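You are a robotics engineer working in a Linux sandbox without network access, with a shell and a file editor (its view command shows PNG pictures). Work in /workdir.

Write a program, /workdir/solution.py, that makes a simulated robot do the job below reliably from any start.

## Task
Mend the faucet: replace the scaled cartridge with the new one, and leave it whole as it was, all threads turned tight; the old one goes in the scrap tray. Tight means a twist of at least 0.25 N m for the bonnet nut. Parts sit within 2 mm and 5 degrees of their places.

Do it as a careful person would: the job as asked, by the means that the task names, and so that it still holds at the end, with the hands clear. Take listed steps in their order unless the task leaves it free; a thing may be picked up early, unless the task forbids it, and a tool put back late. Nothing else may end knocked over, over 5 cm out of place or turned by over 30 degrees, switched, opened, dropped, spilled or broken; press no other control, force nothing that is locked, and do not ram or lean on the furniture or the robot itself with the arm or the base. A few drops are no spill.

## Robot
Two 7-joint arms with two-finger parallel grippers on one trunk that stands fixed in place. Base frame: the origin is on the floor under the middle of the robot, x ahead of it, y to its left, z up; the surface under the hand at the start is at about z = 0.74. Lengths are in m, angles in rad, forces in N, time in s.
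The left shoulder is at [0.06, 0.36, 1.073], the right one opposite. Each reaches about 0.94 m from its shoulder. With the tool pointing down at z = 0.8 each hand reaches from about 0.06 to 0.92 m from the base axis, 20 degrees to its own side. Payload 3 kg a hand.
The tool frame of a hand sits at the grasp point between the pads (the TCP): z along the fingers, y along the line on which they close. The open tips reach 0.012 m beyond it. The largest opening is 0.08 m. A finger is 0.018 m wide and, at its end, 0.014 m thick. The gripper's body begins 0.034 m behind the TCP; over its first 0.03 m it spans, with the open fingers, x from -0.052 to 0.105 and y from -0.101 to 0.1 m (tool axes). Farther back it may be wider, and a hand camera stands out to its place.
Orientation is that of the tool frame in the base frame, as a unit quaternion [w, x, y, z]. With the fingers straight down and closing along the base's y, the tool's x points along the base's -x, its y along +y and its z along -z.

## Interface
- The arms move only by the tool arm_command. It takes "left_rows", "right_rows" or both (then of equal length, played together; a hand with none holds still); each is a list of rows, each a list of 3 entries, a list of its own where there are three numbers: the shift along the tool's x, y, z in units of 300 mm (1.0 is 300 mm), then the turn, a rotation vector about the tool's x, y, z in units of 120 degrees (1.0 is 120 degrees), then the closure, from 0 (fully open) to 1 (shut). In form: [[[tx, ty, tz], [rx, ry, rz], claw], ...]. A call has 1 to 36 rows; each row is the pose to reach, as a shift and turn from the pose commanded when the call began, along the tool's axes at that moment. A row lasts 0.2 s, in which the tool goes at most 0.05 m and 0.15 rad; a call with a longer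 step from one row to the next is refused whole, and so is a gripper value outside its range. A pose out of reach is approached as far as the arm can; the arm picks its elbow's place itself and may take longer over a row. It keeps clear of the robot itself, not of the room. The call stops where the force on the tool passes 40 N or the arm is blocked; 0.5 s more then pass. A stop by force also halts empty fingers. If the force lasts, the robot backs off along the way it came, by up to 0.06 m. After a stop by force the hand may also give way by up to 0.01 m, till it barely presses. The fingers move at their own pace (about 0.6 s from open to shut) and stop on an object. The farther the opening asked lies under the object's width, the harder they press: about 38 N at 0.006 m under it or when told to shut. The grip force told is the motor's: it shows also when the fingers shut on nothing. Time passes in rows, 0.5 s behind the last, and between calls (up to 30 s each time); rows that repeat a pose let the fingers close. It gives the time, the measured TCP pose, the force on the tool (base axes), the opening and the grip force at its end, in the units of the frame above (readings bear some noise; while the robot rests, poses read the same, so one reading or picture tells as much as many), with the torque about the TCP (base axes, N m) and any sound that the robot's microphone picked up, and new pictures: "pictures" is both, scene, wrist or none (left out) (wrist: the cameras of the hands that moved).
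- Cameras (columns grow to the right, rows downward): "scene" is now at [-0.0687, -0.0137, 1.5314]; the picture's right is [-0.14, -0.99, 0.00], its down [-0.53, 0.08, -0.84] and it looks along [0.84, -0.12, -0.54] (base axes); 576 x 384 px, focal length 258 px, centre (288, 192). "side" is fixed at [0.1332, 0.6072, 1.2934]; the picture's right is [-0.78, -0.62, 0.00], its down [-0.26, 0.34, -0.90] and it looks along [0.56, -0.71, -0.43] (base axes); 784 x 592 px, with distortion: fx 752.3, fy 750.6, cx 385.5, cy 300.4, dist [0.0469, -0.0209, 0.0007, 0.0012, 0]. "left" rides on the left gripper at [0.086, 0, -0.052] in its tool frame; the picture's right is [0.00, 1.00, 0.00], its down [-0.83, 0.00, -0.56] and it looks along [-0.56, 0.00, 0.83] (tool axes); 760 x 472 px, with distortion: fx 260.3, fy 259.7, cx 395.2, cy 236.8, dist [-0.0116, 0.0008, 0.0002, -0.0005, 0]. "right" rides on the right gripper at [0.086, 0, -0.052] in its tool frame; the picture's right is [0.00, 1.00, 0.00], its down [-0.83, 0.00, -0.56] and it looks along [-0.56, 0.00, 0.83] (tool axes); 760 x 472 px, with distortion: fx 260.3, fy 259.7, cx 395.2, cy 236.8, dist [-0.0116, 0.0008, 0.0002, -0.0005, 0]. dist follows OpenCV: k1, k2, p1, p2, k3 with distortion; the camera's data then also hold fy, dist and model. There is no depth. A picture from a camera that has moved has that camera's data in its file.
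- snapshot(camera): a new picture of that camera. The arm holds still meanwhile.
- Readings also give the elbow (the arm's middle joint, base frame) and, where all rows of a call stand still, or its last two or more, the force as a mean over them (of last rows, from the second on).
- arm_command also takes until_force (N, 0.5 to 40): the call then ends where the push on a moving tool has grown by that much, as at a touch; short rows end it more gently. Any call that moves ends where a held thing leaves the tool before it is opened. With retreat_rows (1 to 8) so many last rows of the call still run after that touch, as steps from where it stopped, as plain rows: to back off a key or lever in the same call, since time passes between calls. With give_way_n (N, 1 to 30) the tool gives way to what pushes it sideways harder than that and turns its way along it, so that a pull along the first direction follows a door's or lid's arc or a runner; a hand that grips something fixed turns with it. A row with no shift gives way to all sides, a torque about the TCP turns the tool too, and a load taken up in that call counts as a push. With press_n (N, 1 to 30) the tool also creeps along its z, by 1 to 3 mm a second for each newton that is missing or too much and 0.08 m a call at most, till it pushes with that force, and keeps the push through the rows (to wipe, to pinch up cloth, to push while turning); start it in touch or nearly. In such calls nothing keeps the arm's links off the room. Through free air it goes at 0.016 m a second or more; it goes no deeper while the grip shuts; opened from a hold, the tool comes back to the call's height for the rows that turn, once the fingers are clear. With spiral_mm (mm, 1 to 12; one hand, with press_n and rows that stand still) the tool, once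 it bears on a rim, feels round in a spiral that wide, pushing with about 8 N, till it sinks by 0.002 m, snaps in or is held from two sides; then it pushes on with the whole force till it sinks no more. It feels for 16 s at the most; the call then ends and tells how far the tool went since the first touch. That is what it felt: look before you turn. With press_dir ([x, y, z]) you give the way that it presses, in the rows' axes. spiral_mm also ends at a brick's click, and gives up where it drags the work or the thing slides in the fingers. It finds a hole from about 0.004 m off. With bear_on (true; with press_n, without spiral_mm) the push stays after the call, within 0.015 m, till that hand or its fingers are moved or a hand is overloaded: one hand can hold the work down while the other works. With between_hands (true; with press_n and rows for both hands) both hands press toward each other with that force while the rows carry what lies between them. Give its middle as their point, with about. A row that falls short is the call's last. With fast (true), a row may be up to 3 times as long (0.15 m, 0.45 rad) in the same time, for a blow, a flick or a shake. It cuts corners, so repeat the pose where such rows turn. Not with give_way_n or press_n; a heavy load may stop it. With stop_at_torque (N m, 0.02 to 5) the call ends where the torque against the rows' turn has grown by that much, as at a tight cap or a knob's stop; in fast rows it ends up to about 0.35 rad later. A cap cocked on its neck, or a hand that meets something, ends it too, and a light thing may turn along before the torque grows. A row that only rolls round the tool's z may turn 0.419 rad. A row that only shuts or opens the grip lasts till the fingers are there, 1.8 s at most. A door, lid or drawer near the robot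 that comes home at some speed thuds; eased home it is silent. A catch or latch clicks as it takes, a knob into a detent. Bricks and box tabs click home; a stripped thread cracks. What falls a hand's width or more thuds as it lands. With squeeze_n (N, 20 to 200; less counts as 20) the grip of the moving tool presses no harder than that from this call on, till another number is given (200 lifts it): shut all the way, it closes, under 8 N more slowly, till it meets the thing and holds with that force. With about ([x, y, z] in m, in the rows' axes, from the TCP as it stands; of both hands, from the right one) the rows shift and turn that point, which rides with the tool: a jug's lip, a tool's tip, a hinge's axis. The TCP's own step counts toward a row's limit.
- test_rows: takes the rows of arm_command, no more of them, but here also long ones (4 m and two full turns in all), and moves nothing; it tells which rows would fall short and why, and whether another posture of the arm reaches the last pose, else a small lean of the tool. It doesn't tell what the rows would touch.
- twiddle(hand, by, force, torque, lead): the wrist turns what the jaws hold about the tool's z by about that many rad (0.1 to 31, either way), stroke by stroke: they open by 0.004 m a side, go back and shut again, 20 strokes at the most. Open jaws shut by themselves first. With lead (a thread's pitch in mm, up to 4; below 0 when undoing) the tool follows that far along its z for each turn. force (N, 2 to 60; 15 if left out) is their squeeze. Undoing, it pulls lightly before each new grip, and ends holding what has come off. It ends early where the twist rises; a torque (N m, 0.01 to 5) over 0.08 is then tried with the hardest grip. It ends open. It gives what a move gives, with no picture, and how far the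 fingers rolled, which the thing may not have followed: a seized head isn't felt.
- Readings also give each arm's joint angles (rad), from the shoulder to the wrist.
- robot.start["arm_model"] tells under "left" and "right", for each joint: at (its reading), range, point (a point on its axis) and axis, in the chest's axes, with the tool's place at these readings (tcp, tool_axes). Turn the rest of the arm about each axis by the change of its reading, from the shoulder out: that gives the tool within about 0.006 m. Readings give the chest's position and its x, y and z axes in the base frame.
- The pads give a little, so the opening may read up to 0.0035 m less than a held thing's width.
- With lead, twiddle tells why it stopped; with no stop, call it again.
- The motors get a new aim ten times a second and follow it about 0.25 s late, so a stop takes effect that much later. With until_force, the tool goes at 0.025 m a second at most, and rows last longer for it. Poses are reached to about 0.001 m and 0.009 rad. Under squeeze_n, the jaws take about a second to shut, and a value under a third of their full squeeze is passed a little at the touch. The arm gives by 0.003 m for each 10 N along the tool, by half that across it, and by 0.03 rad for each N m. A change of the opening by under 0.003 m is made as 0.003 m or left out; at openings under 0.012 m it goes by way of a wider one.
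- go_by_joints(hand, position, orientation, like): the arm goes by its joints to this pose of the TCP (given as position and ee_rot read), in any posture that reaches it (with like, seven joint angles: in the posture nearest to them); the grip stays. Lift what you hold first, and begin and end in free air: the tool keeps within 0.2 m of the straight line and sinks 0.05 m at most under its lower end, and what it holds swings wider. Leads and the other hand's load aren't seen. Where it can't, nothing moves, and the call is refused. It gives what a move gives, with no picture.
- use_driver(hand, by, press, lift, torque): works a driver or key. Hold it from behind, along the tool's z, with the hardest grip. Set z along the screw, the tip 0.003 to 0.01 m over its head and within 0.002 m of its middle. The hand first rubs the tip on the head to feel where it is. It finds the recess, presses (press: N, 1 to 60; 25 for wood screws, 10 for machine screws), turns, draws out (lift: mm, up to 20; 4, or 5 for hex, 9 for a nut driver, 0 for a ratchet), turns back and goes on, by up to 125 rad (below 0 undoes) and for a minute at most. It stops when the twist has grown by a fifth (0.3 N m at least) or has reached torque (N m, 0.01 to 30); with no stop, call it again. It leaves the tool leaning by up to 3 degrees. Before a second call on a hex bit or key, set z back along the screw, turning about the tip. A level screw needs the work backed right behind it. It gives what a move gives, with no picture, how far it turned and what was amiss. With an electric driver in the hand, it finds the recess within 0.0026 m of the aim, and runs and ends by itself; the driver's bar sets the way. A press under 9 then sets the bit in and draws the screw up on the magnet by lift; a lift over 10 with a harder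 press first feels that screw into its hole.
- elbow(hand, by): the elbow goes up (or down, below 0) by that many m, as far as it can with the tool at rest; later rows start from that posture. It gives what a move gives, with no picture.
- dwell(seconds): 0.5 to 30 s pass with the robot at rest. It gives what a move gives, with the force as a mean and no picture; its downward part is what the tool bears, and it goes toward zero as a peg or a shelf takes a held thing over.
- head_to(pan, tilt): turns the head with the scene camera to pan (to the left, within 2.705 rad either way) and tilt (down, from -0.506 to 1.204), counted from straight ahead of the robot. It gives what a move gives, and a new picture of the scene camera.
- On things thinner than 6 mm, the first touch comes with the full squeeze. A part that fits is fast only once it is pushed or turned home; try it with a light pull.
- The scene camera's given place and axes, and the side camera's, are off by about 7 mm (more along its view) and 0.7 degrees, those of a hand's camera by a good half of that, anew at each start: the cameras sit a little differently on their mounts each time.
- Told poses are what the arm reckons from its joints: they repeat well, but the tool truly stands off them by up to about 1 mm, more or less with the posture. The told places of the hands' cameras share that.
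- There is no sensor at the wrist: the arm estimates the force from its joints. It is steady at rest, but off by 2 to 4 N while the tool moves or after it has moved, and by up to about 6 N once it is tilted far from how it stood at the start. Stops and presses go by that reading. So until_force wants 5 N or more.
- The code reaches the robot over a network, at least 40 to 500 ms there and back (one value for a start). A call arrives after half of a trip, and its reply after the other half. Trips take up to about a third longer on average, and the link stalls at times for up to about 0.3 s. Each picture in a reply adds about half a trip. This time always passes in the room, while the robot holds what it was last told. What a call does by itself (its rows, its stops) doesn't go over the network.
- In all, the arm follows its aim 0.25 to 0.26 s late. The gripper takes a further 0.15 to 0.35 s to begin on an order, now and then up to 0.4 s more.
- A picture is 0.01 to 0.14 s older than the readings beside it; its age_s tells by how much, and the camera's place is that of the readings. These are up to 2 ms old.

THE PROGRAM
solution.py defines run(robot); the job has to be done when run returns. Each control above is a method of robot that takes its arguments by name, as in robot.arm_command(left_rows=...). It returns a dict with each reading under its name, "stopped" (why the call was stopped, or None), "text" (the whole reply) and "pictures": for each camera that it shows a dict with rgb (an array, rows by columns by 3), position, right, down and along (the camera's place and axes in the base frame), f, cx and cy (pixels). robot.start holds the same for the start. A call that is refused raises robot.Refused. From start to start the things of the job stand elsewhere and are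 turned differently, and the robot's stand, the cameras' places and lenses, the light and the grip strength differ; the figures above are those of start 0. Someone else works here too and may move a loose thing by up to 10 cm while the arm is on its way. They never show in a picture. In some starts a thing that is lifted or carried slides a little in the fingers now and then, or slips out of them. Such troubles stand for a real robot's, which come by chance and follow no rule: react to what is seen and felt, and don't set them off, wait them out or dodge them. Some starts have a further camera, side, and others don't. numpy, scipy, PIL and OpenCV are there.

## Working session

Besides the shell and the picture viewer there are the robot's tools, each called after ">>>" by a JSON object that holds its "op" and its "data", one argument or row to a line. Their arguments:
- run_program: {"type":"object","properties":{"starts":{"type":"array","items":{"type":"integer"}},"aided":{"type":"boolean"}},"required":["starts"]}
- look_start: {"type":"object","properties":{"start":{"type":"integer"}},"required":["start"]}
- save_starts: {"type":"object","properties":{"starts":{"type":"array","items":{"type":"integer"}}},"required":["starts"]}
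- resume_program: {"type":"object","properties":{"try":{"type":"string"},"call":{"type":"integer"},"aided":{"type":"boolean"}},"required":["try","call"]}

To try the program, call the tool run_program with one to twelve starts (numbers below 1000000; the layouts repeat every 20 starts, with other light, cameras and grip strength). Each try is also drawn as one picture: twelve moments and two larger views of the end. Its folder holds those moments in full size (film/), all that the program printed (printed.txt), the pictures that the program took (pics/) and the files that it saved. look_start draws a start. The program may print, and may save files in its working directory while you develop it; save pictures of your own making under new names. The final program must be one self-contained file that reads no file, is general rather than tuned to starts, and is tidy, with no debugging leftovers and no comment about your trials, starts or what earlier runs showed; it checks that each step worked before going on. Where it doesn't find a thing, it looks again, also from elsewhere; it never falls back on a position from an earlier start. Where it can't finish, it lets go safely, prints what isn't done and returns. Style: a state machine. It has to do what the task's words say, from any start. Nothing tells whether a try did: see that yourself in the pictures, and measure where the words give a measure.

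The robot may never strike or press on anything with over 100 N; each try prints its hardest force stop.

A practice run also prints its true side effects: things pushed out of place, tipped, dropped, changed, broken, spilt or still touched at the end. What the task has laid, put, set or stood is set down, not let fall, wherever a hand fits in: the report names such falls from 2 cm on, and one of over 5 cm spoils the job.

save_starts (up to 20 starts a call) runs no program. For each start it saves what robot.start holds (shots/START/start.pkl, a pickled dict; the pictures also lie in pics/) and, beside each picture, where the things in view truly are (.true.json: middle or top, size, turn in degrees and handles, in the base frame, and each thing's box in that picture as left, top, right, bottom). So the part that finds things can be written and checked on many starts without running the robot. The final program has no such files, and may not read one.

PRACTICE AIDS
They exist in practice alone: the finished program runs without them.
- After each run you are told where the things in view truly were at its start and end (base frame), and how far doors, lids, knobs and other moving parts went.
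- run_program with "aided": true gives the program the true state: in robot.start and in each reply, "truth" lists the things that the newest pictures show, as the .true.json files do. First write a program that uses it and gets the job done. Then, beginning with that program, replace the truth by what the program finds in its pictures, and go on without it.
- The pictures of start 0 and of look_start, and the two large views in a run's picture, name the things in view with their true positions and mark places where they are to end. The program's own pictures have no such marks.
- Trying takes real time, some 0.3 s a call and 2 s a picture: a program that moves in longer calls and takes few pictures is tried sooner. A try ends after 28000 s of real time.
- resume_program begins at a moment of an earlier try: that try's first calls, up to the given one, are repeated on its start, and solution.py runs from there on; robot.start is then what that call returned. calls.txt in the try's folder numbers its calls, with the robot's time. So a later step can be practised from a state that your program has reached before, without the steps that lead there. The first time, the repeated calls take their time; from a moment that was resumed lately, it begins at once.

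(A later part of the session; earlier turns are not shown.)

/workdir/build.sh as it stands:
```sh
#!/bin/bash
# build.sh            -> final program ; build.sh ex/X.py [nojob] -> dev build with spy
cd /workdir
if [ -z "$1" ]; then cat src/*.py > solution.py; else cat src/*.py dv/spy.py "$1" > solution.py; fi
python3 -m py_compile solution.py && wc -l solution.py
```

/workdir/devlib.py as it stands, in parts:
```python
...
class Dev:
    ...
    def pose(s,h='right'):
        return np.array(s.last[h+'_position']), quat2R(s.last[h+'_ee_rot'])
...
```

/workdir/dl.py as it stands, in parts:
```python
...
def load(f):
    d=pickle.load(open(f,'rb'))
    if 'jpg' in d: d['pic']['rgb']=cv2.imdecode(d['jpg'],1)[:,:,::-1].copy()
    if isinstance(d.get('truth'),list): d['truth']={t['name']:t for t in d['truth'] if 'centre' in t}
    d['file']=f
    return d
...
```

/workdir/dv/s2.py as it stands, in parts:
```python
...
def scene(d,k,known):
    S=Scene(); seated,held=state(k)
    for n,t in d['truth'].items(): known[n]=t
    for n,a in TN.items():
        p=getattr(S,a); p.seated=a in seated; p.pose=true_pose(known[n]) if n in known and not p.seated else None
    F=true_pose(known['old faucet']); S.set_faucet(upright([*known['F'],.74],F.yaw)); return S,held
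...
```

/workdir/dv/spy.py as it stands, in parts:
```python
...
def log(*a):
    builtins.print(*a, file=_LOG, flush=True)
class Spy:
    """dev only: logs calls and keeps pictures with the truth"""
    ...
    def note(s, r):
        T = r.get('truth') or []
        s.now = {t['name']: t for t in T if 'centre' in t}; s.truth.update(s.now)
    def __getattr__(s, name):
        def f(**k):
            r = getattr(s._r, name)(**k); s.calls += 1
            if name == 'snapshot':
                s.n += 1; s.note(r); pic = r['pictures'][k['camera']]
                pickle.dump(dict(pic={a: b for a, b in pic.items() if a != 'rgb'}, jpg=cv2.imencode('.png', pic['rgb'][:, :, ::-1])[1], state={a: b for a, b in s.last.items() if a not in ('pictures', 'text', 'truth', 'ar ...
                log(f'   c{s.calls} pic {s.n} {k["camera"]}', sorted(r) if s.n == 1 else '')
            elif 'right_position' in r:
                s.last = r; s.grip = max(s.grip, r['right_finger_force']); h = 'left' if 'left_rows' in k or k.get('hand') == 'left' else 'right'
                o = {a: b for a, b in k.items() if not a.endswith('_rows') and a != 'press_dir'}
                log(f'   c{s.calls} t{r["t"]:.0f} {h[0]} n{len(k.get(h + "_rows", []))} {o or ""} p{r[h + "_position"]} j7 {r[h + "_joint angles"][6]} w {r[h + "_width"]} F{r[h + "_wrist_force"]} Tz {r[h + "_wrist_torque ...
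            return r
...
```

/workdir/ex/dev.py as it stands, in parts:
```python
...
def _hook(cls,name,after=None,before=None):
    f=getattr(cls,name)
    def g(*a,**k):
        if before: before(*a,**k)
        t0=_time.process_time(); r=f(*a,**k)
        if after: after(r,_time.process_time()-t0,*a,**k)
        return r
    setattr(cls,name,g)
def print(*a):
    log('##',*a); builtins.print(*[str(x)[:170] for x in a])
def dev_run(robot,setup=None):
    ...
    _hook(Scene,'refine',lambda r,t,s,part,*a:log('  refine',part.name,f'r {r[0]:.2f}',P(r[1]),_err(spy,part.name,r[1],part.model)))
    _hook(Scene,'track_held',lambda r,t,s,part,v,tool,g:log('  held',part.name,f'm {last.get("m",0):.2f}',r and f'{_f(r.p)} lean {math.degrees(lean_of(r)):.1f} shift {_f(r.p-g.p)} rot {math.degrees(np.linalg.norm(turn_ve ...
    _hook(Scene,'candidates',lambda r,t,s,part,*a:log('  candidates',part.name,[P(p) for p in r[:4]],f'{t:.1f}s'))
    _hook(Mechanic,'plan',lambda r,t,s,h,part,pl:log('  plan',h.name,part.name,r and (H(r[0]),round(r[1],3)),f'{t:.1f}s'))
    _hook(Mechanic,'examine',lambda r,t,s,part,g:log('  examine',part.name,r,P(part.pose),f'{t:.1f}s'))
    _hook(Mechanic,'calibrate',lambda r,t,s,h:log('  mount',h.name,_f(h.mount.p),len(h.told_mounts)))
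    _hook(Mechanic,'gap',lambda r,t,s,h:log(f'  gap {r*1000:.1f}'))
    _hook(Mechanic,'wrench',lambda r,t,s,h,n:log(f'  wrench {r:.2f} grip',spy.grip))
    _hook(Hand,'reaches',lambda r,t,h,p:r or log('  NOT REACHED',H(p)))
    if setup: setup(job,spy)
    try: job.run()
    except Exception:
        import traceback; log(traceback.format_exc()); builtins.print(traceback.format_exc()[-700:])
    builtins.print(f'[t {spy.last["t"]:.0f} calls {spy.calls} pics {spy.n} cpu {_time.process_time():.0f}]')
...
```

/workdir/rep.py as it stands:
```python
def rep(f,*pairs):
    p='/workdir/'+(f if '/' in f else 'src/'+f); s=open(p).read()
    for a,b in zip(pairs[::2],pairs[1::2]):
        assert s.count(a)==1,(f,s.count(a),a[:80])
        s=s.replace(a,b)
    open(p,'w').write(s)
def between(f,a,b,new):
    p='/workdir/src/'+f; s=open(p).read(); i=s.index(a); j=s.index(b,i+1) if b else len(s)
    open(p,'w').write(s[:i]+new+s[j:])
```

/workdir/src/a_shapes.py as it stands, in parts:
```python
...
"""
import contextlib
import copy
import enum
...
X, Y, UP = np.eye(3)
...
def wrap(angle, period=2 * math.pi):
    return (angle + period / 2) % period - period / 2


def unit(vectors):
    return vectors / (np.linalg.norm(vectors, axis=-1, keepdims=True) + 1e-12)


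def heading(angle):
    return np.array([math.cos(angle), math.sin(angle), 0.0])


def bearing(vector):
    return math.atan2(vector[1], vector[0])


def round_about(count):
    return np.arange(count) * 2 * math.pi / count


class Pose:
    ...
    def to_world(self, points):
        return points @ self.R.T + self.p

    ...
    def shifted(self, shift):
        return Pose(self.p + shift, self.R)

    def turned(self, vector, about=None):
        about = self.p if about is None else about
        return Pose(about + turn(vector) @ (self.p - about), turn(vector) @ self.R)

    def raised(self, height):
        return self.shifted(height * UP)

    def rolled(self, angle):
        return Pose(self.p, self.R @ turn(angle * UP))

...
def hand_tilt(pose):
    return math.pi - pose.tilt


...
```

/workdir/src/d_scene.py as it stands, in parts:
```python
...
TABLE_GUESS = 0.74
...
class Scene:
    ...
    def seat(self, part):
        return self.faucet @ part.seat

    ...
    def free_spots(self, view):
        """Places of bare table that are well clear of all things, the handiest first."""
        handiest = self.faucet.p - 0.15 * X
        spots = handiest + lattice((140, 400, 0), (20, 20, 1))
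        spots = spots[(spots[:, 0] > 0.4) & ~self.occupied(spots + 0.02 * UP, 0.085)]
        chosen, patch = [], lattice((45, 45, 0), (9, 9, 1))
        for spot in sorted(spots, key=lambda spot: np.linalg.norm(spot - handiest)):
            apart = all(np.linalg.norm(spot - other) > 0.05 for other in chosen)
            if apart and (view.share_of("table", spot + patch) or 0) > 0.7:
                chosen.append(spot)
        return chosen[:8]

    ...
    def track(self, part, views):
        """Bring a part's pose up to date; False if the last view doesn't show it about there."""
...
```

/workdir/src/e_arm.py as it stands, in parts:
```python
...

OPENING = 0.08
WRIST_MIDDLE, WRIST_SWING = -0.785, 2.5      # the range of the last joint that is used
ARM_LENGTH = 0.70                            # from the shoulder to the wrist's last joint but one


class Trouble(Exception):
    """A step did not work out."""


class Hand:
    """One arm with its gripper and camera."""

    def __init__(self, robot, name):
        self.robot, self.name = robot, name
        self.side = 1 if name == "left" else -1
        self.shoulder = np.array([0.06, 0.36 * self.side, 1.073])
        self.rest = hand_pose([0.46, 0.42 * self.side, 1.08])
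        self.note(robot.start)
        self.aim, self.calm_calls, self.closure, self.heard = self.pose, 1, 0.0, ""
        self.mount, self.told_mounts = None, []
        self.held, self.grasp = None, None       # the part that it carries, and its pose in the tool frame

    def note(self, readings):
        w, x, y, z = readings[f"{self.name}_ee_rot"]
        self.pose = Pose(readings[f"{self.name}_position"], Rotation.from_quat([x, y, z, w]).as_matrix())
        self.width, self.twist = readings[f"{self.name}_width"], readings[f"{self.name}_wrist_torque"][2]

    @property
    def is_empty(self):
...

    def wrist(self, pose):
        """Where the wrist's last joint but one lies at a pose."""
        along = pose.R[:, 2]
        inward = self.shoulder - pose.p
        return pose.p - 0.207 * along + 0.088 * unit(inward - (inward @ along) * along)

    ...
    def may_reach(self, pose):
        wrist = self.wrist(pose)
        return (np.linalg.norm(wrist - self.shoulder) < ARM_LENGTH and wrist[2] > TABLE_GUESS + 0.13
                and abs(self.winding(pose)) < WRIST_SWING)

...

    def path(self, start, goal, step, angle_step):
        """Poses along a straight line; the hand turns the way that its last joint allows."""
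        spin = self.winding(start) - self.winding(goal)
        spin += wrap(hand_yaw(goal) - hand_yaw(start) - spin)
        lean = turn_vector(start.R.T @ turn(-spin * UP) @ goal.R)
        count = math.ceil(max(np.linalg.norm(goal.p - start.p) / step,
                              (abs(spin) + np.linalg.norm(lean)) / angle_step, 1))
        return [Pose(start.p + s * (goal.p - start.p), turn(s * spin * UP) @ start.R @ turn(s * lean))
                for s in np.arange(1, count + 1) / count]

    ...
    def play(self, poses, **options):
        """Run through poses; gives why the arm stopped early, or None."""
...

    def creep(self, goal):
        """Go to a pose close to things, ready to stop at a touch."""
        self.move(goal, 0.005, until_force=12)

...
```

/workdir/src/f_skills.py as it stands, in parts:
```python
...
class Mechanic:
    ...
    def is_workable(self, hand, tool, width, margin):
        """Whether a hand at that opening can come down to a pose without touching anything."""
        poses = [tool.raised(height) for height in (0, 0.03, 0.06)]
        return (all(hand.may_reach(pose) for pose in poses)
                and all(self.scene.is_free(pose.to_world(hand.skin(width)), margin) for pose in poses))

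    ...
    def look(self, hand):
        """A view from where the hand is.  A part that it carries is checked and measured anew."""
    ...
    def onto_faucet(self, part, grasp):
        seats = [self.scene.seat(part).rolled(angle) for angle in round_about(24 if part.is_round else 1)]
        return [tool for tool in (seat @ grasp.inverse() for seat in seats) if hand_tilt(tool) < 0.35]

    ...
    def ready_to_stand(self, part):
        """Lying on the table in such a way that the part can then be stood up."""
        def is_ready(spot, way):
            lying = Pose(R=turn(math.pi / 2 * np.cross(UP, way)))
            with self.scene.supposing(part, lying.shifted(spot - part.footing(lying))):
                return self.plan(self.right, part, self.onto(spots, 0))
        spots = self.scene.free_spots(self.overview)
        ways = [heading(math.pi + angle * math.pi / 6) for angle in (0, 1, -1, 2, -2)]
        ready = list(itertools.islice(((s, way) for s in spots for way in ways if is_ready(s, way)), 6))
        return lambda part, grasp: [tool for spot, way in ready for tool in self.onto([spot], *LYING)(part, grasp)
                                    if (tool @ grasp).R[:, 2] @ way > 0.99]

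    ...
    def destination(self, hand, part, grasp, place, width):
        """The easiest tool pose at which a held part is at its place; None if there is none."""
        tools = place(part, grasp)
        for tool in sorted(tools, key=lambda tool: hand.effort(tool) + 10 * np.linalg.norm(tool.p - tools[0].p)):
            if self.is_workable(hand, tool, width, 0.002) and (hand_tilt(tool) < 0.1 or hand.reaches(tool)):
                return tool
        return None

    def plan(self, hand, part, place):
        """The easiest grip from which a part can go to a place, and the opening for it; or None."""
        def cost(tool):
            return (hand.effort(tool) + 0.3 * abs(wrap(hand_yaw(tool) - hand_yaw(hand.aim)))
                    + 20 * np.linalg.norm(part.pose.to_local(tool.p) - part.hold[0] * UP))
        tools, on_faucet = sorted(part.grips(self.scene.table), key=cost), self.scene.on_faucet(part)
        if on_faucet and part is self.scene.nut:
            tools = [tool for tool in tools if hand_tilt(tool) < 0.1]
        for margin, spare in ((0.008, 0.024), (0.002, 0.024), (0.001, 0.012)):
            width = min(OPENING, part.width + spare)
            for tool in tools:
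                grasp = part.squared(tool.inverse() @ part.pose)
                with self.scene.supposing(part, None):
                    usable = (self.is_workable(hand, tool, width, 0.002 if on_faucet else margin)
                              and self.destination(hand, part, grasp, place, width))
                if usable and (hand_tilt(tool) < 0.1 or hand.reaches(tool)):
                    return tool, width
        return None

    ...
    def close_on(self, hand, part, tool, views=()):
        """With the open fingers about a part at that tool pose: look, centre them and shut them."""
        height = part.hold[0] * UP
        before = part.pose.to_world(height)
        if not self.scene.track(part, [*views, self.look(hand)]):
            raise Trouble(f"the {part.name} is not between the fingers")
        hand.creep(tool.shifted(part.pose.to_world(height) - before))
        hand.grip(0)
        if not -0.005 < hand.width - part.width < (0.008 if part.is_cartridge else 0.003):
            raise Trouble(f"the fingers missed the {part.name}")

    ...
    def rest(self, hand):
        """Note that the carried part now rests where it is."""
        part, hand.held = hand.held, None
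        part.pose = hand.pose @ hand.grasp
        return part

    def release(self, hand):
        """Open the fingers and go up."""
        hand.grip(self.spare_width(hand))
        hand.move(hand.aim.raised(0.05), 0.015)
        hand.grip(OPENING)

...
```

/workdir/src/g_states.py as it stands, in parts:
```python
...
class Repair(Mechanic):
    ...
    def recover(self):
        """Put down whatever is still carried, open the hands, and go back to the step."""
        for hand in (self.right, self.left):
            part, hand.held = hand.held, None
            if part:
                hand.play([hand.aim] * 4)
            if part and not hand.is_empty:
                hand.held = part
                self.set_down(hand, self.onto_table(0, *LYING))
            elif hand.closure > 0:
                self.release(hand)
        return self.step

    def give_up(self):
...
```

View /tmp/a.png

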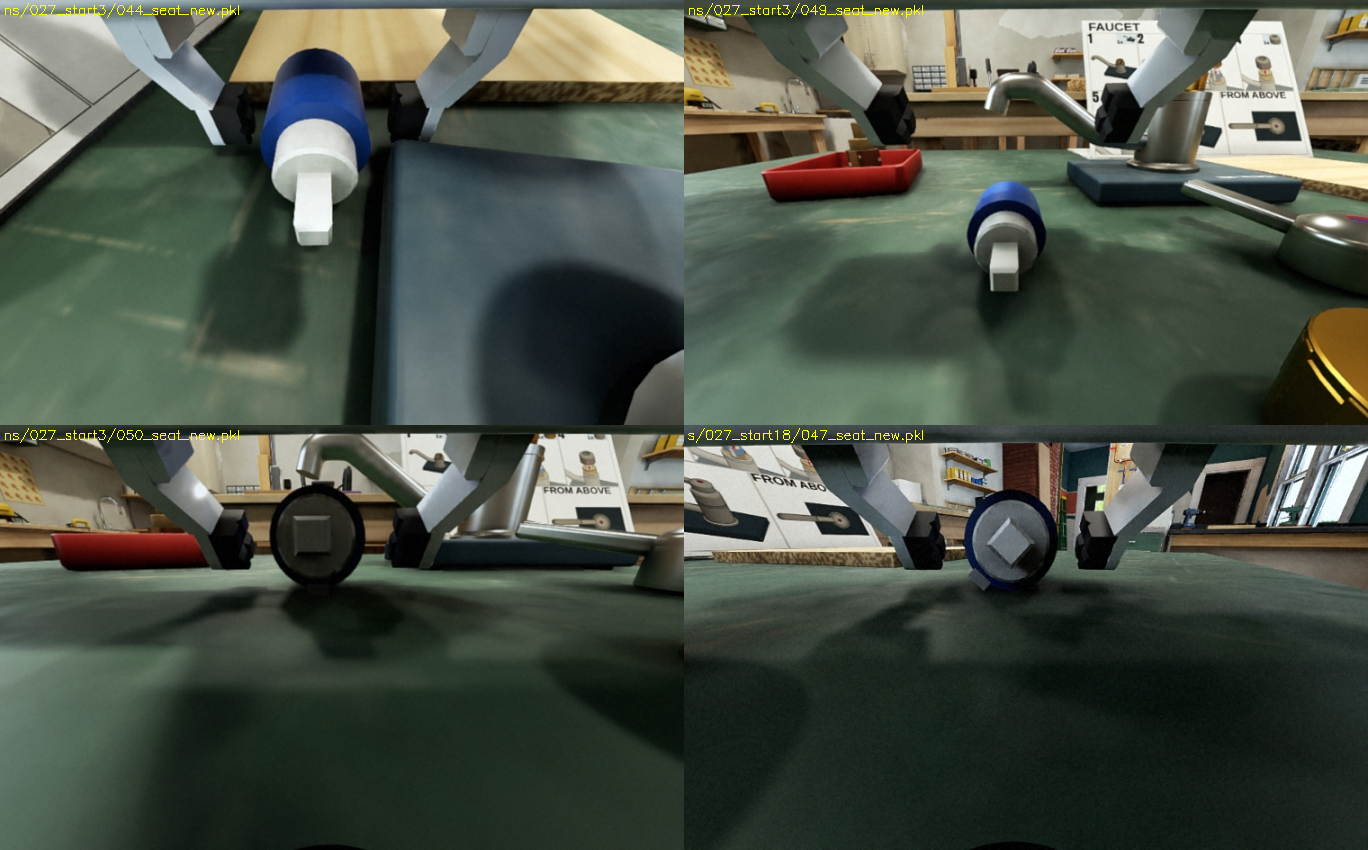

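```bash
cd /workdir && python3 - <<'EOF'
from rep import *
between('e_arm.py','OPENING = 0.08','class Trouble','''OPENING = 0.08
WRIST_MIDDLE, WRIST_SWING = -0.785, 2.5      # the range of the last joint that is used
UPPER_ARM, FOREARM, FOREARM_KINK = 0.3266, 0.3928, 0.2116
WRIST_OFFSET, HAND_LENGTH, ARM_SPAN = 0.088, 0.207, 0.70

# The wrist's height and distance from the shoulder, the forearm's roll, the wrist's bend, and how
# far to the right of the middle of its range the last joint is turned.
Posture = collections.namedtuple("Posture", "height span roll bend winding")


''')
between('e_arm.py','    def wrist(self, pose):','    def path(self','''    def posture(self, pose):
        """How the arm reaches a pose with its elbow straight up."""
        along, forearm = pose.R[:, 2], (pose.p - self.shoulder) * (X + Y)
        for _ in range(4):
            way = pose.p - HAND_LENGTH * along - WRIST_OFFSET * unit(forearm - forearm @ along * along) - self.shoulder
            span = math.hypot(*way)
            inner = math.acos(min(1, (span ** 2 + FOREARM ** 2 - UPPER_ARM ** 2) / (2 * span * FOREARM)))
            dip = inner + FOREARM_KINK - math.asin(way[2] / span)
            forearm = math.cos(dip) * heading(bearing(way)) - math.sin(dip) * UP
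        hinge = unit(np.cross(forearm, along))
        roll = math.acos(np.clip(hinge @ heading(bearing(way) + math.pi / 2), -1, 1))
        winding = wrap(math.atan2(hinge @ pose.R[:, 0], hinge @ pose.R[:, 1]) + self.side * WRIST_MIDDLE)
        return Posture(self.shoulder[2] + way[2], span, roll, math.acos(forearm @ along), winding)

    def winding(self, pose):
        return self.posture(pose).winding

    def effort(self, pose):
        """Upright poses with the wrist at ease and the arm not stretched cost least."""
        arm = self.posture(pose)
        return (4 * hand_tilt(pose) + 0.4 * abs(arm.winding - self.side * WRIST_MIDDLE) + 0.5 * arm.roll
                + 10 * max(0, arm.span + 0.02 - ARM_SPAN) + 5 * max(0, 0.35 - arm.bend))

    def reaches(self, pose):
        """Whether the arm gets to a pose without its wrist having to flip over."""
        arm = self.posture(pose)
        return (arm.span < ARM_SPAN and arm.height > TABLE_GUESS + 0.13 and arm.roll < 1.0 and arm.bend > 0.15
                and abs(arm.winding) < WRIST_SWING)

''')
rep('e_arm.py',
'''        self.width, self.twist = readings[f"{self.name}_width"], readings[f"{self.name}_wrist_torque"][2]
''','''        self.width, self.twist = readings[f"{self.name}_width"], readings[f"{self.name}_wrist_torque"][2]
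        self.joints = readings[f"{self.name}_joint angles"]
''',
'''        self.note(robot.start)
''','''        self.note(robot.start)
        self.usual_joints = self.joints
''',
'''    def creep(self, goal):
''','''    def unwind(self):
        """If the forearm has rolled over, go up and return to rest in the usual posture."""
        if abs(self.joints[4]) > 1.4:
            self.play(self.path(self.aim, self.aim.raised(self.rest.p[2] - self.aim.p[2]), 0.035, 0.13))
            x, y, z, w = Rotation.from_matrix(self.rest.R).as_quat()
            self.note(self.robot.go_by_joints(hand=self.name, position=self.rest.p.tolist(),
                                              orientation=[w, x, y, z], like=self.usual_joints))
            self.aim, self.calm_calls = self.pose, 0

    def creep(self, goal):
''')
rep('a_shapes.py','import contextlib\n','import collections\nimport contextlib\n')
rep('d_scene.py','(spots[:, 0] > 0.4)','(spots[:, 0] > 0.43)')
rep('f_skills.py',
'hand.may_reach(pose)','hand.reaches(pose)',
'''            if self.is_workable(hand, tool, width, 0.002) and (hand_tilt(tool) < 0.1 or hand.reaches(tool)):
''','''            if self.is_workable(hand, tool, width, 0.002):
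''',
'''                    usable = (self.is_workable(hand, tool, width, 0.002 if on_faucet else margin)
                              and self.destination(hand, part, grasp, place, width))
                if usable and (hand_tilt(tool) < 0.1 or hand.reaches(tool)):
                    return tool, width
''','''                    if (self.is_workable(hand, tool, width, 0.002 if on_faucet else margin)
                            and self.destination(hand, part, grasp, place, width)):
                        return tool, width
''',
'ways = [heading(math.pi + angle * math.pi / 6) for angle in (0, 1, -1, 2, -2)]','ways = [heading(math.radians(angle)) for angle in (30, 60, 0, 90, -30)]',
'''        if not self.scene.track(part, [*views, self.look(hand)]):
            raise Trouble(f"the {part.name} is not between the fingers")
        hand.creep(tool.shifted(part.pose.to_world(height) - before))
''','''        if self.scene.track(part, [*views, self.look(hand)]):
            hand.creep(tool.shifted(part.pose.to_world(height) - before))
''',
'''        seats = [self.scene.seat(part).rolled(angle) for angle in round_about(24 if part.is_round else 1)]
''','''        seats = [self.scene.seat(part).rolled(angle) for angle in round_about(24 if part.is_round else 1)]
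''')
rep('g_states.py','''            elif hand.closure > 0:
                self.release(hand)
        return self.step''','''            elif hand.closure > 0:
                self.release(hand)
            hand.unwind()
        return self.step''')
rep('ex/dev.py',"    _hook(Hand,'reaches',lambda r,t,h,p:r or log('  NOT REACHED',H(p)))\n","")
rep('dv/spy.py',"            r = getattr(s._r, name)(**k); s.calls += 1\n","            if s.calls > 1100 or _time.process_time() > 400: raise RuntimeError('DEV GUARD')\n            r = getattr(s._r, name)(**k); s.calls += 1\n",
'j7 {r[h + "_joint angles"][6]}','j567 {r[h + "_joint angles"][4:]}')
EOF
cat > dv/k1.py <<'EOF'
import sys; sys.path.insert(0,'/workdir')
from dv.lib import *
exec(open('/workdir/src/e_arm.py').read())
class R: start=pickle.load(open('shots/0/start.pkl','rb'))
H={n:Hand(R,n) for n in ('left','right')}
rows=[]
for f in sorted(glob.glob('runs/02[37]_start*/*.pkl')):
    d=pickle.load(open(f,'rb')); s=d['state']; h=H[d['hand']]; h.note(s); a=h.posture(h.pose); j=h.joints
    w=-h.side*(j[6]+0.785)
    rows.append((abs(wrap(a.winding-w)),f[5:],h.name,h.pose.p.round(2),round(hand_tilt(h.pose),2),np.round(a,2),j[4:],round(w,2),h.reaches(h.pose)))
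e=np.array([r[0] for r in rows]); print(len(e),np.percentile(e,[50,90,99]))
for r in sorted(rows,key=lambda r:-r[0])[:26]: print(f'{r[0]:.2f}',*r[1:])
t=time.time(); [h.posture(h.pose) for _ in range(1000)]; print(time.time()-t)
print([ (r[1],r[3],r[5]) for r in rows if not r[-1]][:12])
EOF
OMP_NUM_THREADS=1 python3 dv/k1.py | cut -c1-1200
```

```text
635 [0.13 0.48 1.08]
3.14 027_start18/047_seat_new.pkl right [ 0.41 -0.27  0.76] 0.59 [ 0.98  0.35  1.46  0.59 -2.67] [2.171, -0.478, -0.321] 0.46 False
3.11 027_start18/048_seat_new.pkl right [ 0.41 -0.27  0.79] 0.6 [ 1.    0.33  1.38  0.61 -2.77] [2.185, -0.532, -0.375] 0.41 False
3.09 027_start18/046_seat_new.pkl right [ 0.41 -0.27  0.81] 0.6 [ 1.03  0.32  1.3   0.62 -2.85] [2.227, -0.572, -0.45] 0.34 False
2.39 027_start18/049_recover.pkl right [0.54 0.12 0.78] 0.6 [1.   0.63 0.61 0.24 1.57] [1.916, -0.333, -1.597] -0.81 True
2.36 027_start18/051_recover.pkl right [0.54 0.12 0.81] 0.6 [1.03 0.62 0.53 0.25 1.48] [1.904, -0.4, -1.663] -0.88 True
2.35 027_start18/050_recover.pkl right [0.54 0.12 0.76] 0.6 [0.98 0.63 0.66 0.22 1.63] [1.895, -0.258, -1.508] -0.72 True
1.12 027_start0/057_screw_nut.pkl right [ 0.31 -0.23  0.76] 0.0 [0.97 0.38 0.   0.21 0.75] [1.684, 0.574, -1.157] -0.37 True
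1.01 027_start0/058_screw_nut.pkl right [ 0.3  -0.23  0.79] 0.0 [1.   0.37 0.   0.27 0.73] [1.536, 0.536, -1.061] -0.28 True
0.95 023_start3/037_unscrew_nut.pkl right [ 0.4  -0.13  0.76] 0.02 [0.97 0.34 0.01 0.12 0.85] [1.464, 0.733, -0.89] -0.1 False
0.92 027_start0/056_screw_nut.pkl right [ 0.31 -0.23  0.81] 0.01 [1.02 0.2  0.03 0.13 0.77] [1.368, 0.578, -0.934] -0.15 False
0.91 023_start3/036_unscrew_nut.pkl right [ 0.4  -0.13  0.79] 0.02 [0.99 0.33 0.01 0.18 0.85] [1.388, 0.747, -0.848] -0.06 True
0.89 023_start3/038_unscrew_nut.pkl right [ 0.4  -0.13  0.81] 0.01 [1.02 0.33 0.03 0.26 0.88] [1.293, 0.768, -0.789] -0.0 True
0.84 027_start0/077_press_handle.pkl right [ 0.48 -0.1   0.75] 0.0 [0.96 0.42 0.   0.28 0.8 ] [1.309, 0.777, -0.819] -0.03 True
0.80 027_start0/078_press_handle.pkl right [ 0.48 -0.1   0.78] 0.01 [0.99 0.42 0.02 0.32 0.78] [1.258, 0.798, -0.799] -0.01 True
0.79 027_start0/040_unscrew_nut.pkl right [ 0.29 -0.23  0.87] 0.0 [1.08 0.18 0.   0.41 1.4 ] [1.264, 0.948, -0.173] 0.61 True
0.78 027_start0/076_press_handle.pkl right [ 0.48 -0.1   0.8 ] 0.01 [1.01 0.41 0.   0.38 0.8 ] [1.197, 0.824, -0.763] 0.02 True
0.77 027_start0/041_unscrew_nut.pkl right [ 0.3  -0.24  0.87] 0.0 [1.08 0.18 0.   0.41 0.17] [1.22, 0.881, -1.391] -0.61 True
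0.77 027_start0/070_press_dome.pkl right [0.44 0.   0.77] 0.01 [0.98 0.45 0.02 0.36 0.74] [1.241, 0.817, -0.817] -0.03 True
0.77 023_start3/012_survey.pkl right [ 0.71 -0.13  0.88] 0.4 [ 1.05  0.55  0.57  0.42 -0.32] [-0.576, 0.419, -0.335] 0.45 True
0.76 027_start0/071_press_dome.pkl right [0.44 0.   0.79] 0.0 [1.   0.44 0.   0.4  0.76] [1.192, 0.834, -0.78] 0.01 True
0.73 027_start0/069_press_dome.pkl right [0.44 0.   0.82] 0.0 [1.03 0.44 0.   0.45 0.76] [1.143, 0.864, -0.754] 0.03 True
0.70 023_start0/047_screw_nut.pkl right [ 0.4  -0.18  0.76] 0.01 [0.97 0.31 0.06 0.09 0.69] [-0.89, 0.204, 0.606] 1.39 False
0.66 027_start0/050_seat_new.pkl right [ 0.63 -0.24  0.81] 0.0 [1.02 0.5  0.   0.54 0.74] [1.107, 0.925, -0.707] 0.08 True
0.65 027_start0/051_seat_new.pkl right [ 0.63 -0.24  0.84] 0.0 [1.04 0.5  0.   0.59 0.75] [1.065, 0.958, -0.681] 0.1 True
0.63 027_start0/049_seat_new.pkl right [ 0.63 -0.24  0.86] 0.0 [1.07 0.5  0.   0.63 0.74] [1.026, 0.983, -0.672] 0.11 True
0.63 023_start3/034_unscrew_nut.pkl right [ 0.63 -0.05  0.86] 0.0 [1.07 0.56 0.   0.75 2.51] [1.21, 1.225, 1.093] 1.88 False
0.09126567840576172
[('023_start0/024_unscrew_nut.pkl', array([ 0.63, -0.1 ,  0.86]), array([1.07, 0.54, 0.  , 0.71, 2.5 ])), ('023_start0/025_unscrew_nut.pkl', array([ 0.63, -0.1 ,  0.86]), array([1.07, 0.54, 0.  , 0.71, 2.51])), ('023_start0/026_unscrew_nut.pkl', array([ 0.63, -0.1 ,  0.86]), array([1.07, 0.54, 0.  , 0.71, 2.5 ])), ('023_start0/027_unscrew_nut.pkl', array([ 0.63, -0.1 ,  0.86]), array([1.07, 0.54, 0.  , 0.71, 2.5 ])), ('023_start0/028_unscrew_nut.pkl', array([ 0.63, -0.1 ,  0.93]), array([ 1.14,  0.55,  0.  ,  0.84, -2.5 ])), ('023_start0/030_unscrew_nut.pkl', array([ 0.4 , -0.18,  0.76]), array([0.97, 0.32, 0.04, 0.11, 0.78])), ('023_start0/047_screw_nut.pkl',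 array([ 0.4 , -0.18,  0.76]), array([0.97, 0.31, 0.06, 0.09, 0.69])), ('023_start0/052_screw_nut.pkl', array([ 0.63, -0.1 ,  0.87]), array([ 1.07,  0.54,  0.  ,  0.72, -2.51])), ('023_start0/053_screw_nut.pkl', array([ 0.63, -0.1 ,  0.87]), array([ 1.07,  0.54,  0.01,  0.72, -2.51])), ('023_start0/054_screw_nut.pkl', array([ 0.63, -0.1 ,  0.86]), array([ 1.07,  0.54,  0.  ,  0.72, -2.51])), ('023_start0/056_screw_nut.pkl', array([ 0.63, -0.1 ,  0.86]), array([ 1.07,  0.54,  0.  ,  0.71, -2.5 ])), ('023_start18/027_unscrew_nut
```

```bash
cd /workdir && python3 - <<'EOF'
from rep import *
rep('e_arm.py','dip = inner + FOREARM_KINK - math.asin(way[2] / span)','dip = min(1.5, inner + FOREARM_KINK - math.asin(way[2] / span))')
EOF
grep -n "== SCREW_NUT" -A24 runs/027_start0/log.txt | cut -c1-150 | tail -9
cat > ex/t2.py <<'EOF'
def run(robot):
    spy=Spy(robot); h=Hand(spy,'right'); h.closure=1.0 if h.width<0.07 else 0.0
    h.usual_joints=[0.0, -0.351, 0.084, 2.238, 0.03, 1.255, 0.07]
    def tell(tag,r): builtins.print(tag,r['t'],r['right_position'],r['right_ee_rot'],r['right_joint angles'],r['right_elbow'],r['stopped'],np.round(h.posture(h.pose),2),r['text'][:150] if tag!='s' else '')
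    tell('s',robot.start)
    r=spy.elbow(hand='right',by=0.3); h.note(r); tell('elbow',r)
    h.aim=h.pose
    if abs(h.joints[4])>1.4:
        h.unwind(); tell('unwind',spy.last)
EOF
./build.sh ex/t2.py
```

```text
342-   c228 t365 r n3  p[0.3049, -0.231, 0.8789] j7 -0.757 w 0.047 F[1.2, -0.5, -2.3] Tz -0.04  
343-   c229 t367 r n11  p[0.6308, -0.0995, 0.9335] j7 -0.602 w 0.0468 F[-1.0, -0.3, -0.3] Tz 0.04  
344-   c230 pic 59 right 
345-  held bonnet nut m 0.74 [-5.3 -0.0 24.5] lean -0.2 shift [-4.4 0.0 -0.2] rot 0 ERR [-0.6 -0.5 0.2] yaw 15.3 tilt 0.4 true 1
346-  faucet True m 0.70 [631.9 -99.7 739.2] yaw 90 tilt 0 ERR [-0.1 -0.2 -0.8] yaw 0.3 tilt 0.0 true 0
347-   c231 t369 r n1  p[0.6276, -0.1019, 0.9255] j7 -0.611 w 0.0468 F[1.7, 1.8, 0.9] Tz 0.12  
348-   c232 t373 r n19 {'until_force': 6} p[0.6271, -0.102, 0.8781] j7 -0.646 w 0.0468 F[-0.4, 0.7, 0.0] Tz 0.1  
349-   c233 pic 60 right 
350-  held bonnet nut m 0.69 [-5.3 -0.0 24.5] lean -0.4 shift [0.0 0.0 -0.0] rot 0 ERR [-0.4 -0.5 -0.0] yaw 15.3 tilt 0.3 true 0
1676 solution.py
```

>>> {"op": "resume_program", "data": {
  "try": "027_start18",
  "call": 314,
  "aided": true
}}

```text
start 18: the program ran to its end; ended at 435 s after 3 calls; force stops 0; side effects: none; picture: runs/028_start18/film.png
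truly, at the start (base frame, m): new cartridge middle [0.854, -0.384, 0.768], turned 89.0 degrees; trim dome middle [0.682, -0.099, 0.852], turned -90.0 degrees; faucet handle middle [0.682, -0.073, 0.891], turned -90.0 degrees; scrap tray top [0.704, 0.237, 0.744], turned -105.0 degrees; faucet parts board middle [0.683, -0.375, 0.746], turned -79.0 degrees; scrap tray middle [0.704, 0.237, 0.755], turned -105.0 degrees; old faucet middle [0.682, -0.05, 0.797], turned -90.0 degrees
truly, at the end (base frame, m): new cartridge middle [0.53, 0.122, 0.757], turned -60.0 degrees; bonnet nut middle [0.492, 0.0, 0.753], turned -105.0 degrees; trim dome middle [0.444, -0.147, 0.759], turned -97.0 degrees; faucet handle middle [0.556, -0.089, 0.756], turned -151.0 degrees; scaled cartridge middle [0.708, 0.24, 0.777], turned -90.0 degrees; scrap tray top [0.704, 0.237, 0.744], turned -105.0 degrees; faucet parts board middle [0.683, -0.375, 0.746], turned -79.0 degrees; scrap tray middle [0.704, 0.237, 0.755], turned -105.0 degrees
s 427.5 [0.5371, 0.1235, 0.8107] [0.284, -0.247, 0.923, 0.076] [0.826, 0.862, 0.201, 1.566, 1.936, -0.393, -1.681] [0.246, -0.1342, 1.2171] None [1.03 0.62 0.53 0.25 1.49] 
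elbow 428.5 [0.5371, 0.1236, 0.8107] [0.284, -0.247, 0.923, 0.076] [0.826, 0.862, 0.201, 1.566, 1.936, -0.393, -1.681] [0.246, -0.1342, 1.2171] None [1.03 0.62 0.53 0.25 1.49] t: 428.5
left_position: [0.4618, 0.4206, 1.08]
left_ee_rot: [0.002, 0.0, 1.0, -0.002]
left_wrist_force: [0.0, -1.3, 0.6]
left_wrist_torque: [0.11, -0.
unwind 435.1 [0.46, -0.4206, 1.0798] [0.0, -0.001, 1.0, 0.002] [-0.264, -0.447, 0.103, 2.503, 0.054, 1.086, -0.195] [0.002, -0.3351, 1.393] None [1.29 0.38 0.   1.08 0.63] t: 435.1
left_position: [0.4618, 0.4206, 1.08]
left_ee_rot: [0.002, 0.0, 1.0, -0.002]
left_wrist_force: [0.0, -1.9, 0.7]
left_wrist_torque: [0.13, -0.
```

>>> {"op": "resume_program", "data": {
  "try": "027_start0",
  "call": 229,
  "aided": true
}}

```text
start 0: the program ran to its end; ended at 369 s after 1 calls; force stops 0; side effects: faucet nut is still touched; picture: runs/029_start0/film.png
truly, at the start (base frame, m): new cartridge middle [0.633, -0.238, 0.785], turned -165.0 degrees; trim dome middle [0.632, -0.099, 0.852], turned -90.0 degrees; faucet handle middle [0.632, -0.073, 0.891], turned -90.0 degrees; scrap tray top [0.707, 0.223, 0.744], turned -83.0 degrees; scrap tray middle [0.707, 0.223, 0.755], turned -83.0 degrees; faucet parts board middle [0.64, -0.328, 0.746], turned -97.0 degrees; old faucet middle [0.632, -0.05, 0.797], turned -90.0 degrees
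truly, at the end (base frame, m): new cartridge middle [0.631, -0.1, 0.858], turned -89.0 degrees; bonnet nut middle [0.636, -0.097, 0.923], turned -15.0 degrees; trim dome middle [0.442, 0.001, 0.759], turned -91.0 degrees; faucet handle middle [0.504, -0.087, 0.756], turned -150.0 degrees; scaled cartridge middle [0.704, 0.223, 0.777], turned -90.0 degrees; scrap tray top [0.707, 0.223, 0.744], turned -83.0 degrees; old faucet middle [0.632, -0.05, 0.797], turned -90.0 degrees; faucet parts board middle [0.64, -0.328, 0.746], turned -97.0 degrees; faucet leaflet middle [0.924, -0.276, 0.873], turned -92.0 degrees; scrap tray middle [0.707, 0.223, 0.755], turned -83.0 degrees
s 367.3 [0.6308, -0.0994, 0.9334] [0.006, -0.26, 0.966, 0.002] [-1.726, -0.789, 1.984, 1.859, 0.836, 1.068, -0.602] [0.1731, -0.127, 1.2718] None [1.14 0.54 0.   0.83 0.69] 
elbow 369.0 [0.6307, -0.0996, 0.9334] [0.005, -0.26, 0.966, 0.0] [-2.258, -0.436, 2.651, 1.906, 0.267, 0.852, -0.269] [0.217, -0.2311, 1.3291] None [1.14 0.54 0.   0.83 0.69] t: 369.0
left_position: [0.4607, 0.4201, 1.0809]
left_ee_rot: [0.0, 0.0, 1.0, -0.001]
left_wrist_force: [0.1, 0.3, 0.8]
left_wrist_torque: [0.07, -0.0
```

```bash
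cd /workdir && awk '/lost what/{f=1} /== SCRAP_OLD/{f=0} f' runs/027_start0/log.txt | grep -vE "^   c[0-9]+ pic" | cut -c1-200 | head -40; awk '/== SCREW_NUT/{f=1} /== PRESS_DOME/{f=0} f' runs/027_start0/log.txt | grep -E "press_n|wrench" | cut -c1-170
```

```text
## Trying to unscrew the bonnet nut: the right hand lost what it held
== RECOVER t 215.8
   c132 t217 r n4  p[0.4024, -0.1796, 0.9189] j7 -0.157 w 0.0 F[-0.2, 0.8, 0.9] Tz 0.06  
   c133 t219 r n2  p[0.4024, -0.1796, 0.9189] j7 -0.157 w 0.0239 F[-0.1, 0.9, 1.0] Tz 0.06  
   c134 t220 r n4  p[0.4021, -0.1798, 0.9695] j7 -0.192 w 0.0239 F[-0.5, 0.3, -1.9] Tz -0.11  
   c135 t222 r n2  p[0.4022, -0.1798, 0.9693] j7 -0.192 w 0.0798 F[-0.5, 0.3, -1.8] Tz -0.12  
== UNSCREW_NUT t 221.8
   c136 t223 r n5  p[0.5003, -0.15, 1.07] j7 0.365 w 0.0798 F[-0.2, 1.1, -2.3] Tz 0.01  
  faucet True m 0.62 [631.4 -100.3 739.4] yaw 91 tilt 0 ERR [-0.6 -0.8 -0.6] yaw 0.7 tilt 0.0 true 0
  survey tray [705.0 221.8 739.4] yaw 97 tilt 0 board [639.5 -328.8 739.3] yaw 83 tilt 0 leaflet [829.9 -275.1 739.4] yaw -2 tilt 0
  candidates bonnet nut [] 0.3s
   c138 t226 r n8  p[0.4587, -0.4194, 1.0788] j7 -0.194 w 0.0798 F[0.5, 0.2, -0.8] Tz 0.02  
   c139 t230 l n8  p[0.5002, 0.1511, 1.07] j7 0.415 w 0.08 F[0.7, -0.4, 1.3] Tz -0.21  
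  faucet True m 0.64 [630.0 -99.4 739.4] yaw 91 tilt 0 ERR [-2.0 0.1 -0.6] yaw 0.6 tilt 0.0 true 0
  survey tray [706.1 222.6 739.4] yaw 97 tilt 0 board [637.6 -326.5 739.3] yaw 83 tilt 0 leaflet [827.8 -273.9 739.4] yaw -2 tilt 0
  candidates bonnet nut ['[483.7 593.1 772.6] yaw -1 tilt 94', '[485.8 597.0 768.3] yaw -6 tilt 85', '[485.5 596.1 769.1] yaw -5 tilt 85'] 0.7s
   c141 t235 l n14  p[0.4661, 0.5834, 0.8866] j7 0.586 w 0.08 F[1.2, 0.5, 0.4] Tz -0.05  
   c143 t238 l n10  p[0.4601, 0.5943, 0.8869] j7 -0.637 w 0.08 F[0.4, 0.9, 0.2] Tz -0.2  
  candidates bonnet nut [] 0.2s
  candidates bonnet nut [] 0.2s
  refine bonnet nut r 0.05 [497.4 606.8 766.3] yaw -8 tilt 96 
  examine bonnet nut False None 0.7s
   c145 t242 l n10  p[0.4942, 0.587, 0.8843] j7 0.56 w 0.08 F[-0.5, 0.6, 0.5] Tz -0.11  
   c147 t244 l n10  p[0.4884, 0.597, 0.8844] j7 -0.648 w 0.08 F[-0.3, 0.4, 0.7] Tz -0.14  
  candidates bonnet nut [] 0.2s
  candidates bonnet nut [] 0.2s
  refine bonnet nut r 0.08 [471.4 582.8 763.3] yaw 0 tilt 82 
  examine bonnet nut False None 0.6s
   c149 t248 l n10  p[0.4937, 0.5863, 0.8851] j7 0.557 w 0.08 F[1.9, 0.5, 0.2] Tz -0.08  
   c151 t250 l n10  p[0.4884, 0.596, 0.885] j7 -0.651 w 0.08 F[-0.3, 0.1, 0.0] Tz -0.05  
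  candidates bonnet nut [] 0.2s
  candidates bonnet nut [] 0.2s
  refine bonnet nut r 0.08 [470.8 582.9 764.1] yaw -2 tilt 84 
  examine bonnet nut False None 0.6s
   c153 t253 l n8  p[0.4598, 0.4194, 1.0797] j7 -0.157 w 0.08 F[0.7, 0.6, -0.6] Tz -0.08  
   c154 t256 r n8  p[0.6798, -0.2501, 1.0696] j7 0.23 w 0.0798 F[-2.1, 1.2, 0.9] Tz 0.05  
  faucet True m 0.64 [630.8 -100.0 739.4] yaw 90 tilt 0 ERR [-1.2 -0.5 -0.6] yaw 0.1 tilt 0.0 true 0
  survey tray [704.6 221.1 739.4] yaw 95 tilt 0 board [639.0 -328.7 739.4] yaw 83 tilt 0 leaflet [828.0 -274.4 739.4] yaw -2 tilt 0
  candidates bonnet nut [] 0.1s
   c156 t259 r n8  p[0.4608, -0.4194, 1.0796] j7 -0.194 w 0.0798 F[-0.2, 0.3, 0.5] Tz 0.02  
   c244 t388 r n11 {'press_n': 4, 'stop_at_torque': 0.4} p[0.6311, -0.0982, 0.8653] j7 -2.194 w 0.047 F[-1.0, 5.1, 2.8] Tz 0.05  
   c245 t391 r n11 {'press_n': 4, 'stop_at_torque': 0.4} p[0.6327, -0.0989, 0.8649] j7 -0.784 w 0.047 F[-1.6, 2.4, 5.1] Tz -0.04  
   c246 t394 r n11 {'press_n': 4, 'stop_at_torque': 0.4} p[0.6327, -0.1003, 0.8644] j7 0.681 w 0.047 F[-2.2, 2.9, 3.4] Tz 0.09  
   c255 t406 r n11 {'press_n': 4, 'stop_at_torque': 0.4} p[0.6318, -0.099, 0.865] j7 -2.232 w 0.0473 F[-3.5, 2.7, 2.7] Tz -0.03  
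   c256 t409 r n11 {'press_n': 4, 'stop_at_torque': 0.4} p[0.6322, -0.0992, 0.8646] j7 -0.803 w 0.0473 F[-1.9, 5.4, 3.7] Tz -0.03  
   c257 t412 r n11 {'press_n': 4, 'stop_at_torque': 0.4} p[0.632, -0.0996, 0.864] j7 0.672 w 0.0473 F[-1.0, 3.3, 3.5] Tz 0.14  
   c266 t425 r n11 {'press_n': 4, 'stop_at_torque': 0.4} p[0.6316, -0.0992, 0.8632] j7 -2.243 w 0.0483 F[-2.6, 2.5, 1.3] Tz 0.05  
   c267 t427 r n11 {'press_n': 4, 'stop_at_torque': 0.4} p[0.632, -0.0992, 0.8626] j7 -0.806 w 0.0483 F[-1.4, 1.5, 2.6] Tz 0.06  
   c268 t430 r n11 {'press_n': 4, 'stop_at_torque': 0.4} p[0.6319, -0.0997, 0.8622] j7 0.675 w 0.0483 F[-0.8, 3.3, 1.3] Tz 0.07  
   c277 t442 r n11 {'press_n': 4, 'stop_at_torque': 0.4} p[0.6313, -0.0989, 0.8624] j7 -2.253 w 0.0483 F[-2.1, 2.6, 6.4] Tz 0.05  
   c278 t445 r n11 {'press_n': 4, 'stop_at_torque': 0.4} p[0.6325, -0.0988, 0.8619] j7 -0.82 w 0.0483 F[0.8, 3.4, 3.7] Tz 0.14  
   c279 t448 r n11 {'press_n': 4, 'stop_at_torque': 0.4} p[0.6324, -0.1, 0.8618] j7 0.668 w 0.0483 F[0.1, 2.5, 4.8] Tz 0.1  
   c288 t460 r n11 {'press_n': 4, 'stop_at_torque': 0.4} p[0.6316, -0.0986, 0.8614] j7 -2.251 w 0.0481 F[-4.1, 2.4, 3.5] Tz 0.09  
   c289 t463 r n11 {'press_n': 4, 'stop_at_torque': 0.4} p[0.6323, -0.0991, 0.861] j7 -0.82 w 0.0481 F[0.4, 4.4, 3.4] Tz -0.07  
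   c290 t466 r n11 {'press_n': 4, 'stop_at_torque': 0.4} p[0.6321, -0.0999, 0.8607] j7 0.665 w 0.0481 F[0.0, 2.0, 2.7] Tz 0.06  
   c299 t478 r n11 {'press_n': 4, 'stop_at_torque': 0.4} p[0.6316, -0.0992, 0.8602] j7 -2.25 w 0.047 F[-3.3, 1.5, 2.5] Tz 0.19  
   c300 t480 r n11 {'press_n': 4, 'stop_at_torque': 0.4} p[0.6318, -0.0993, 0.8598] j7 -1.511 w 0.047 F[-5.3, 0.0, 1.8] Tz -0.62  stopped in row 8 (right hand): the torqu
  wrench 0.89 grip 38.9
```

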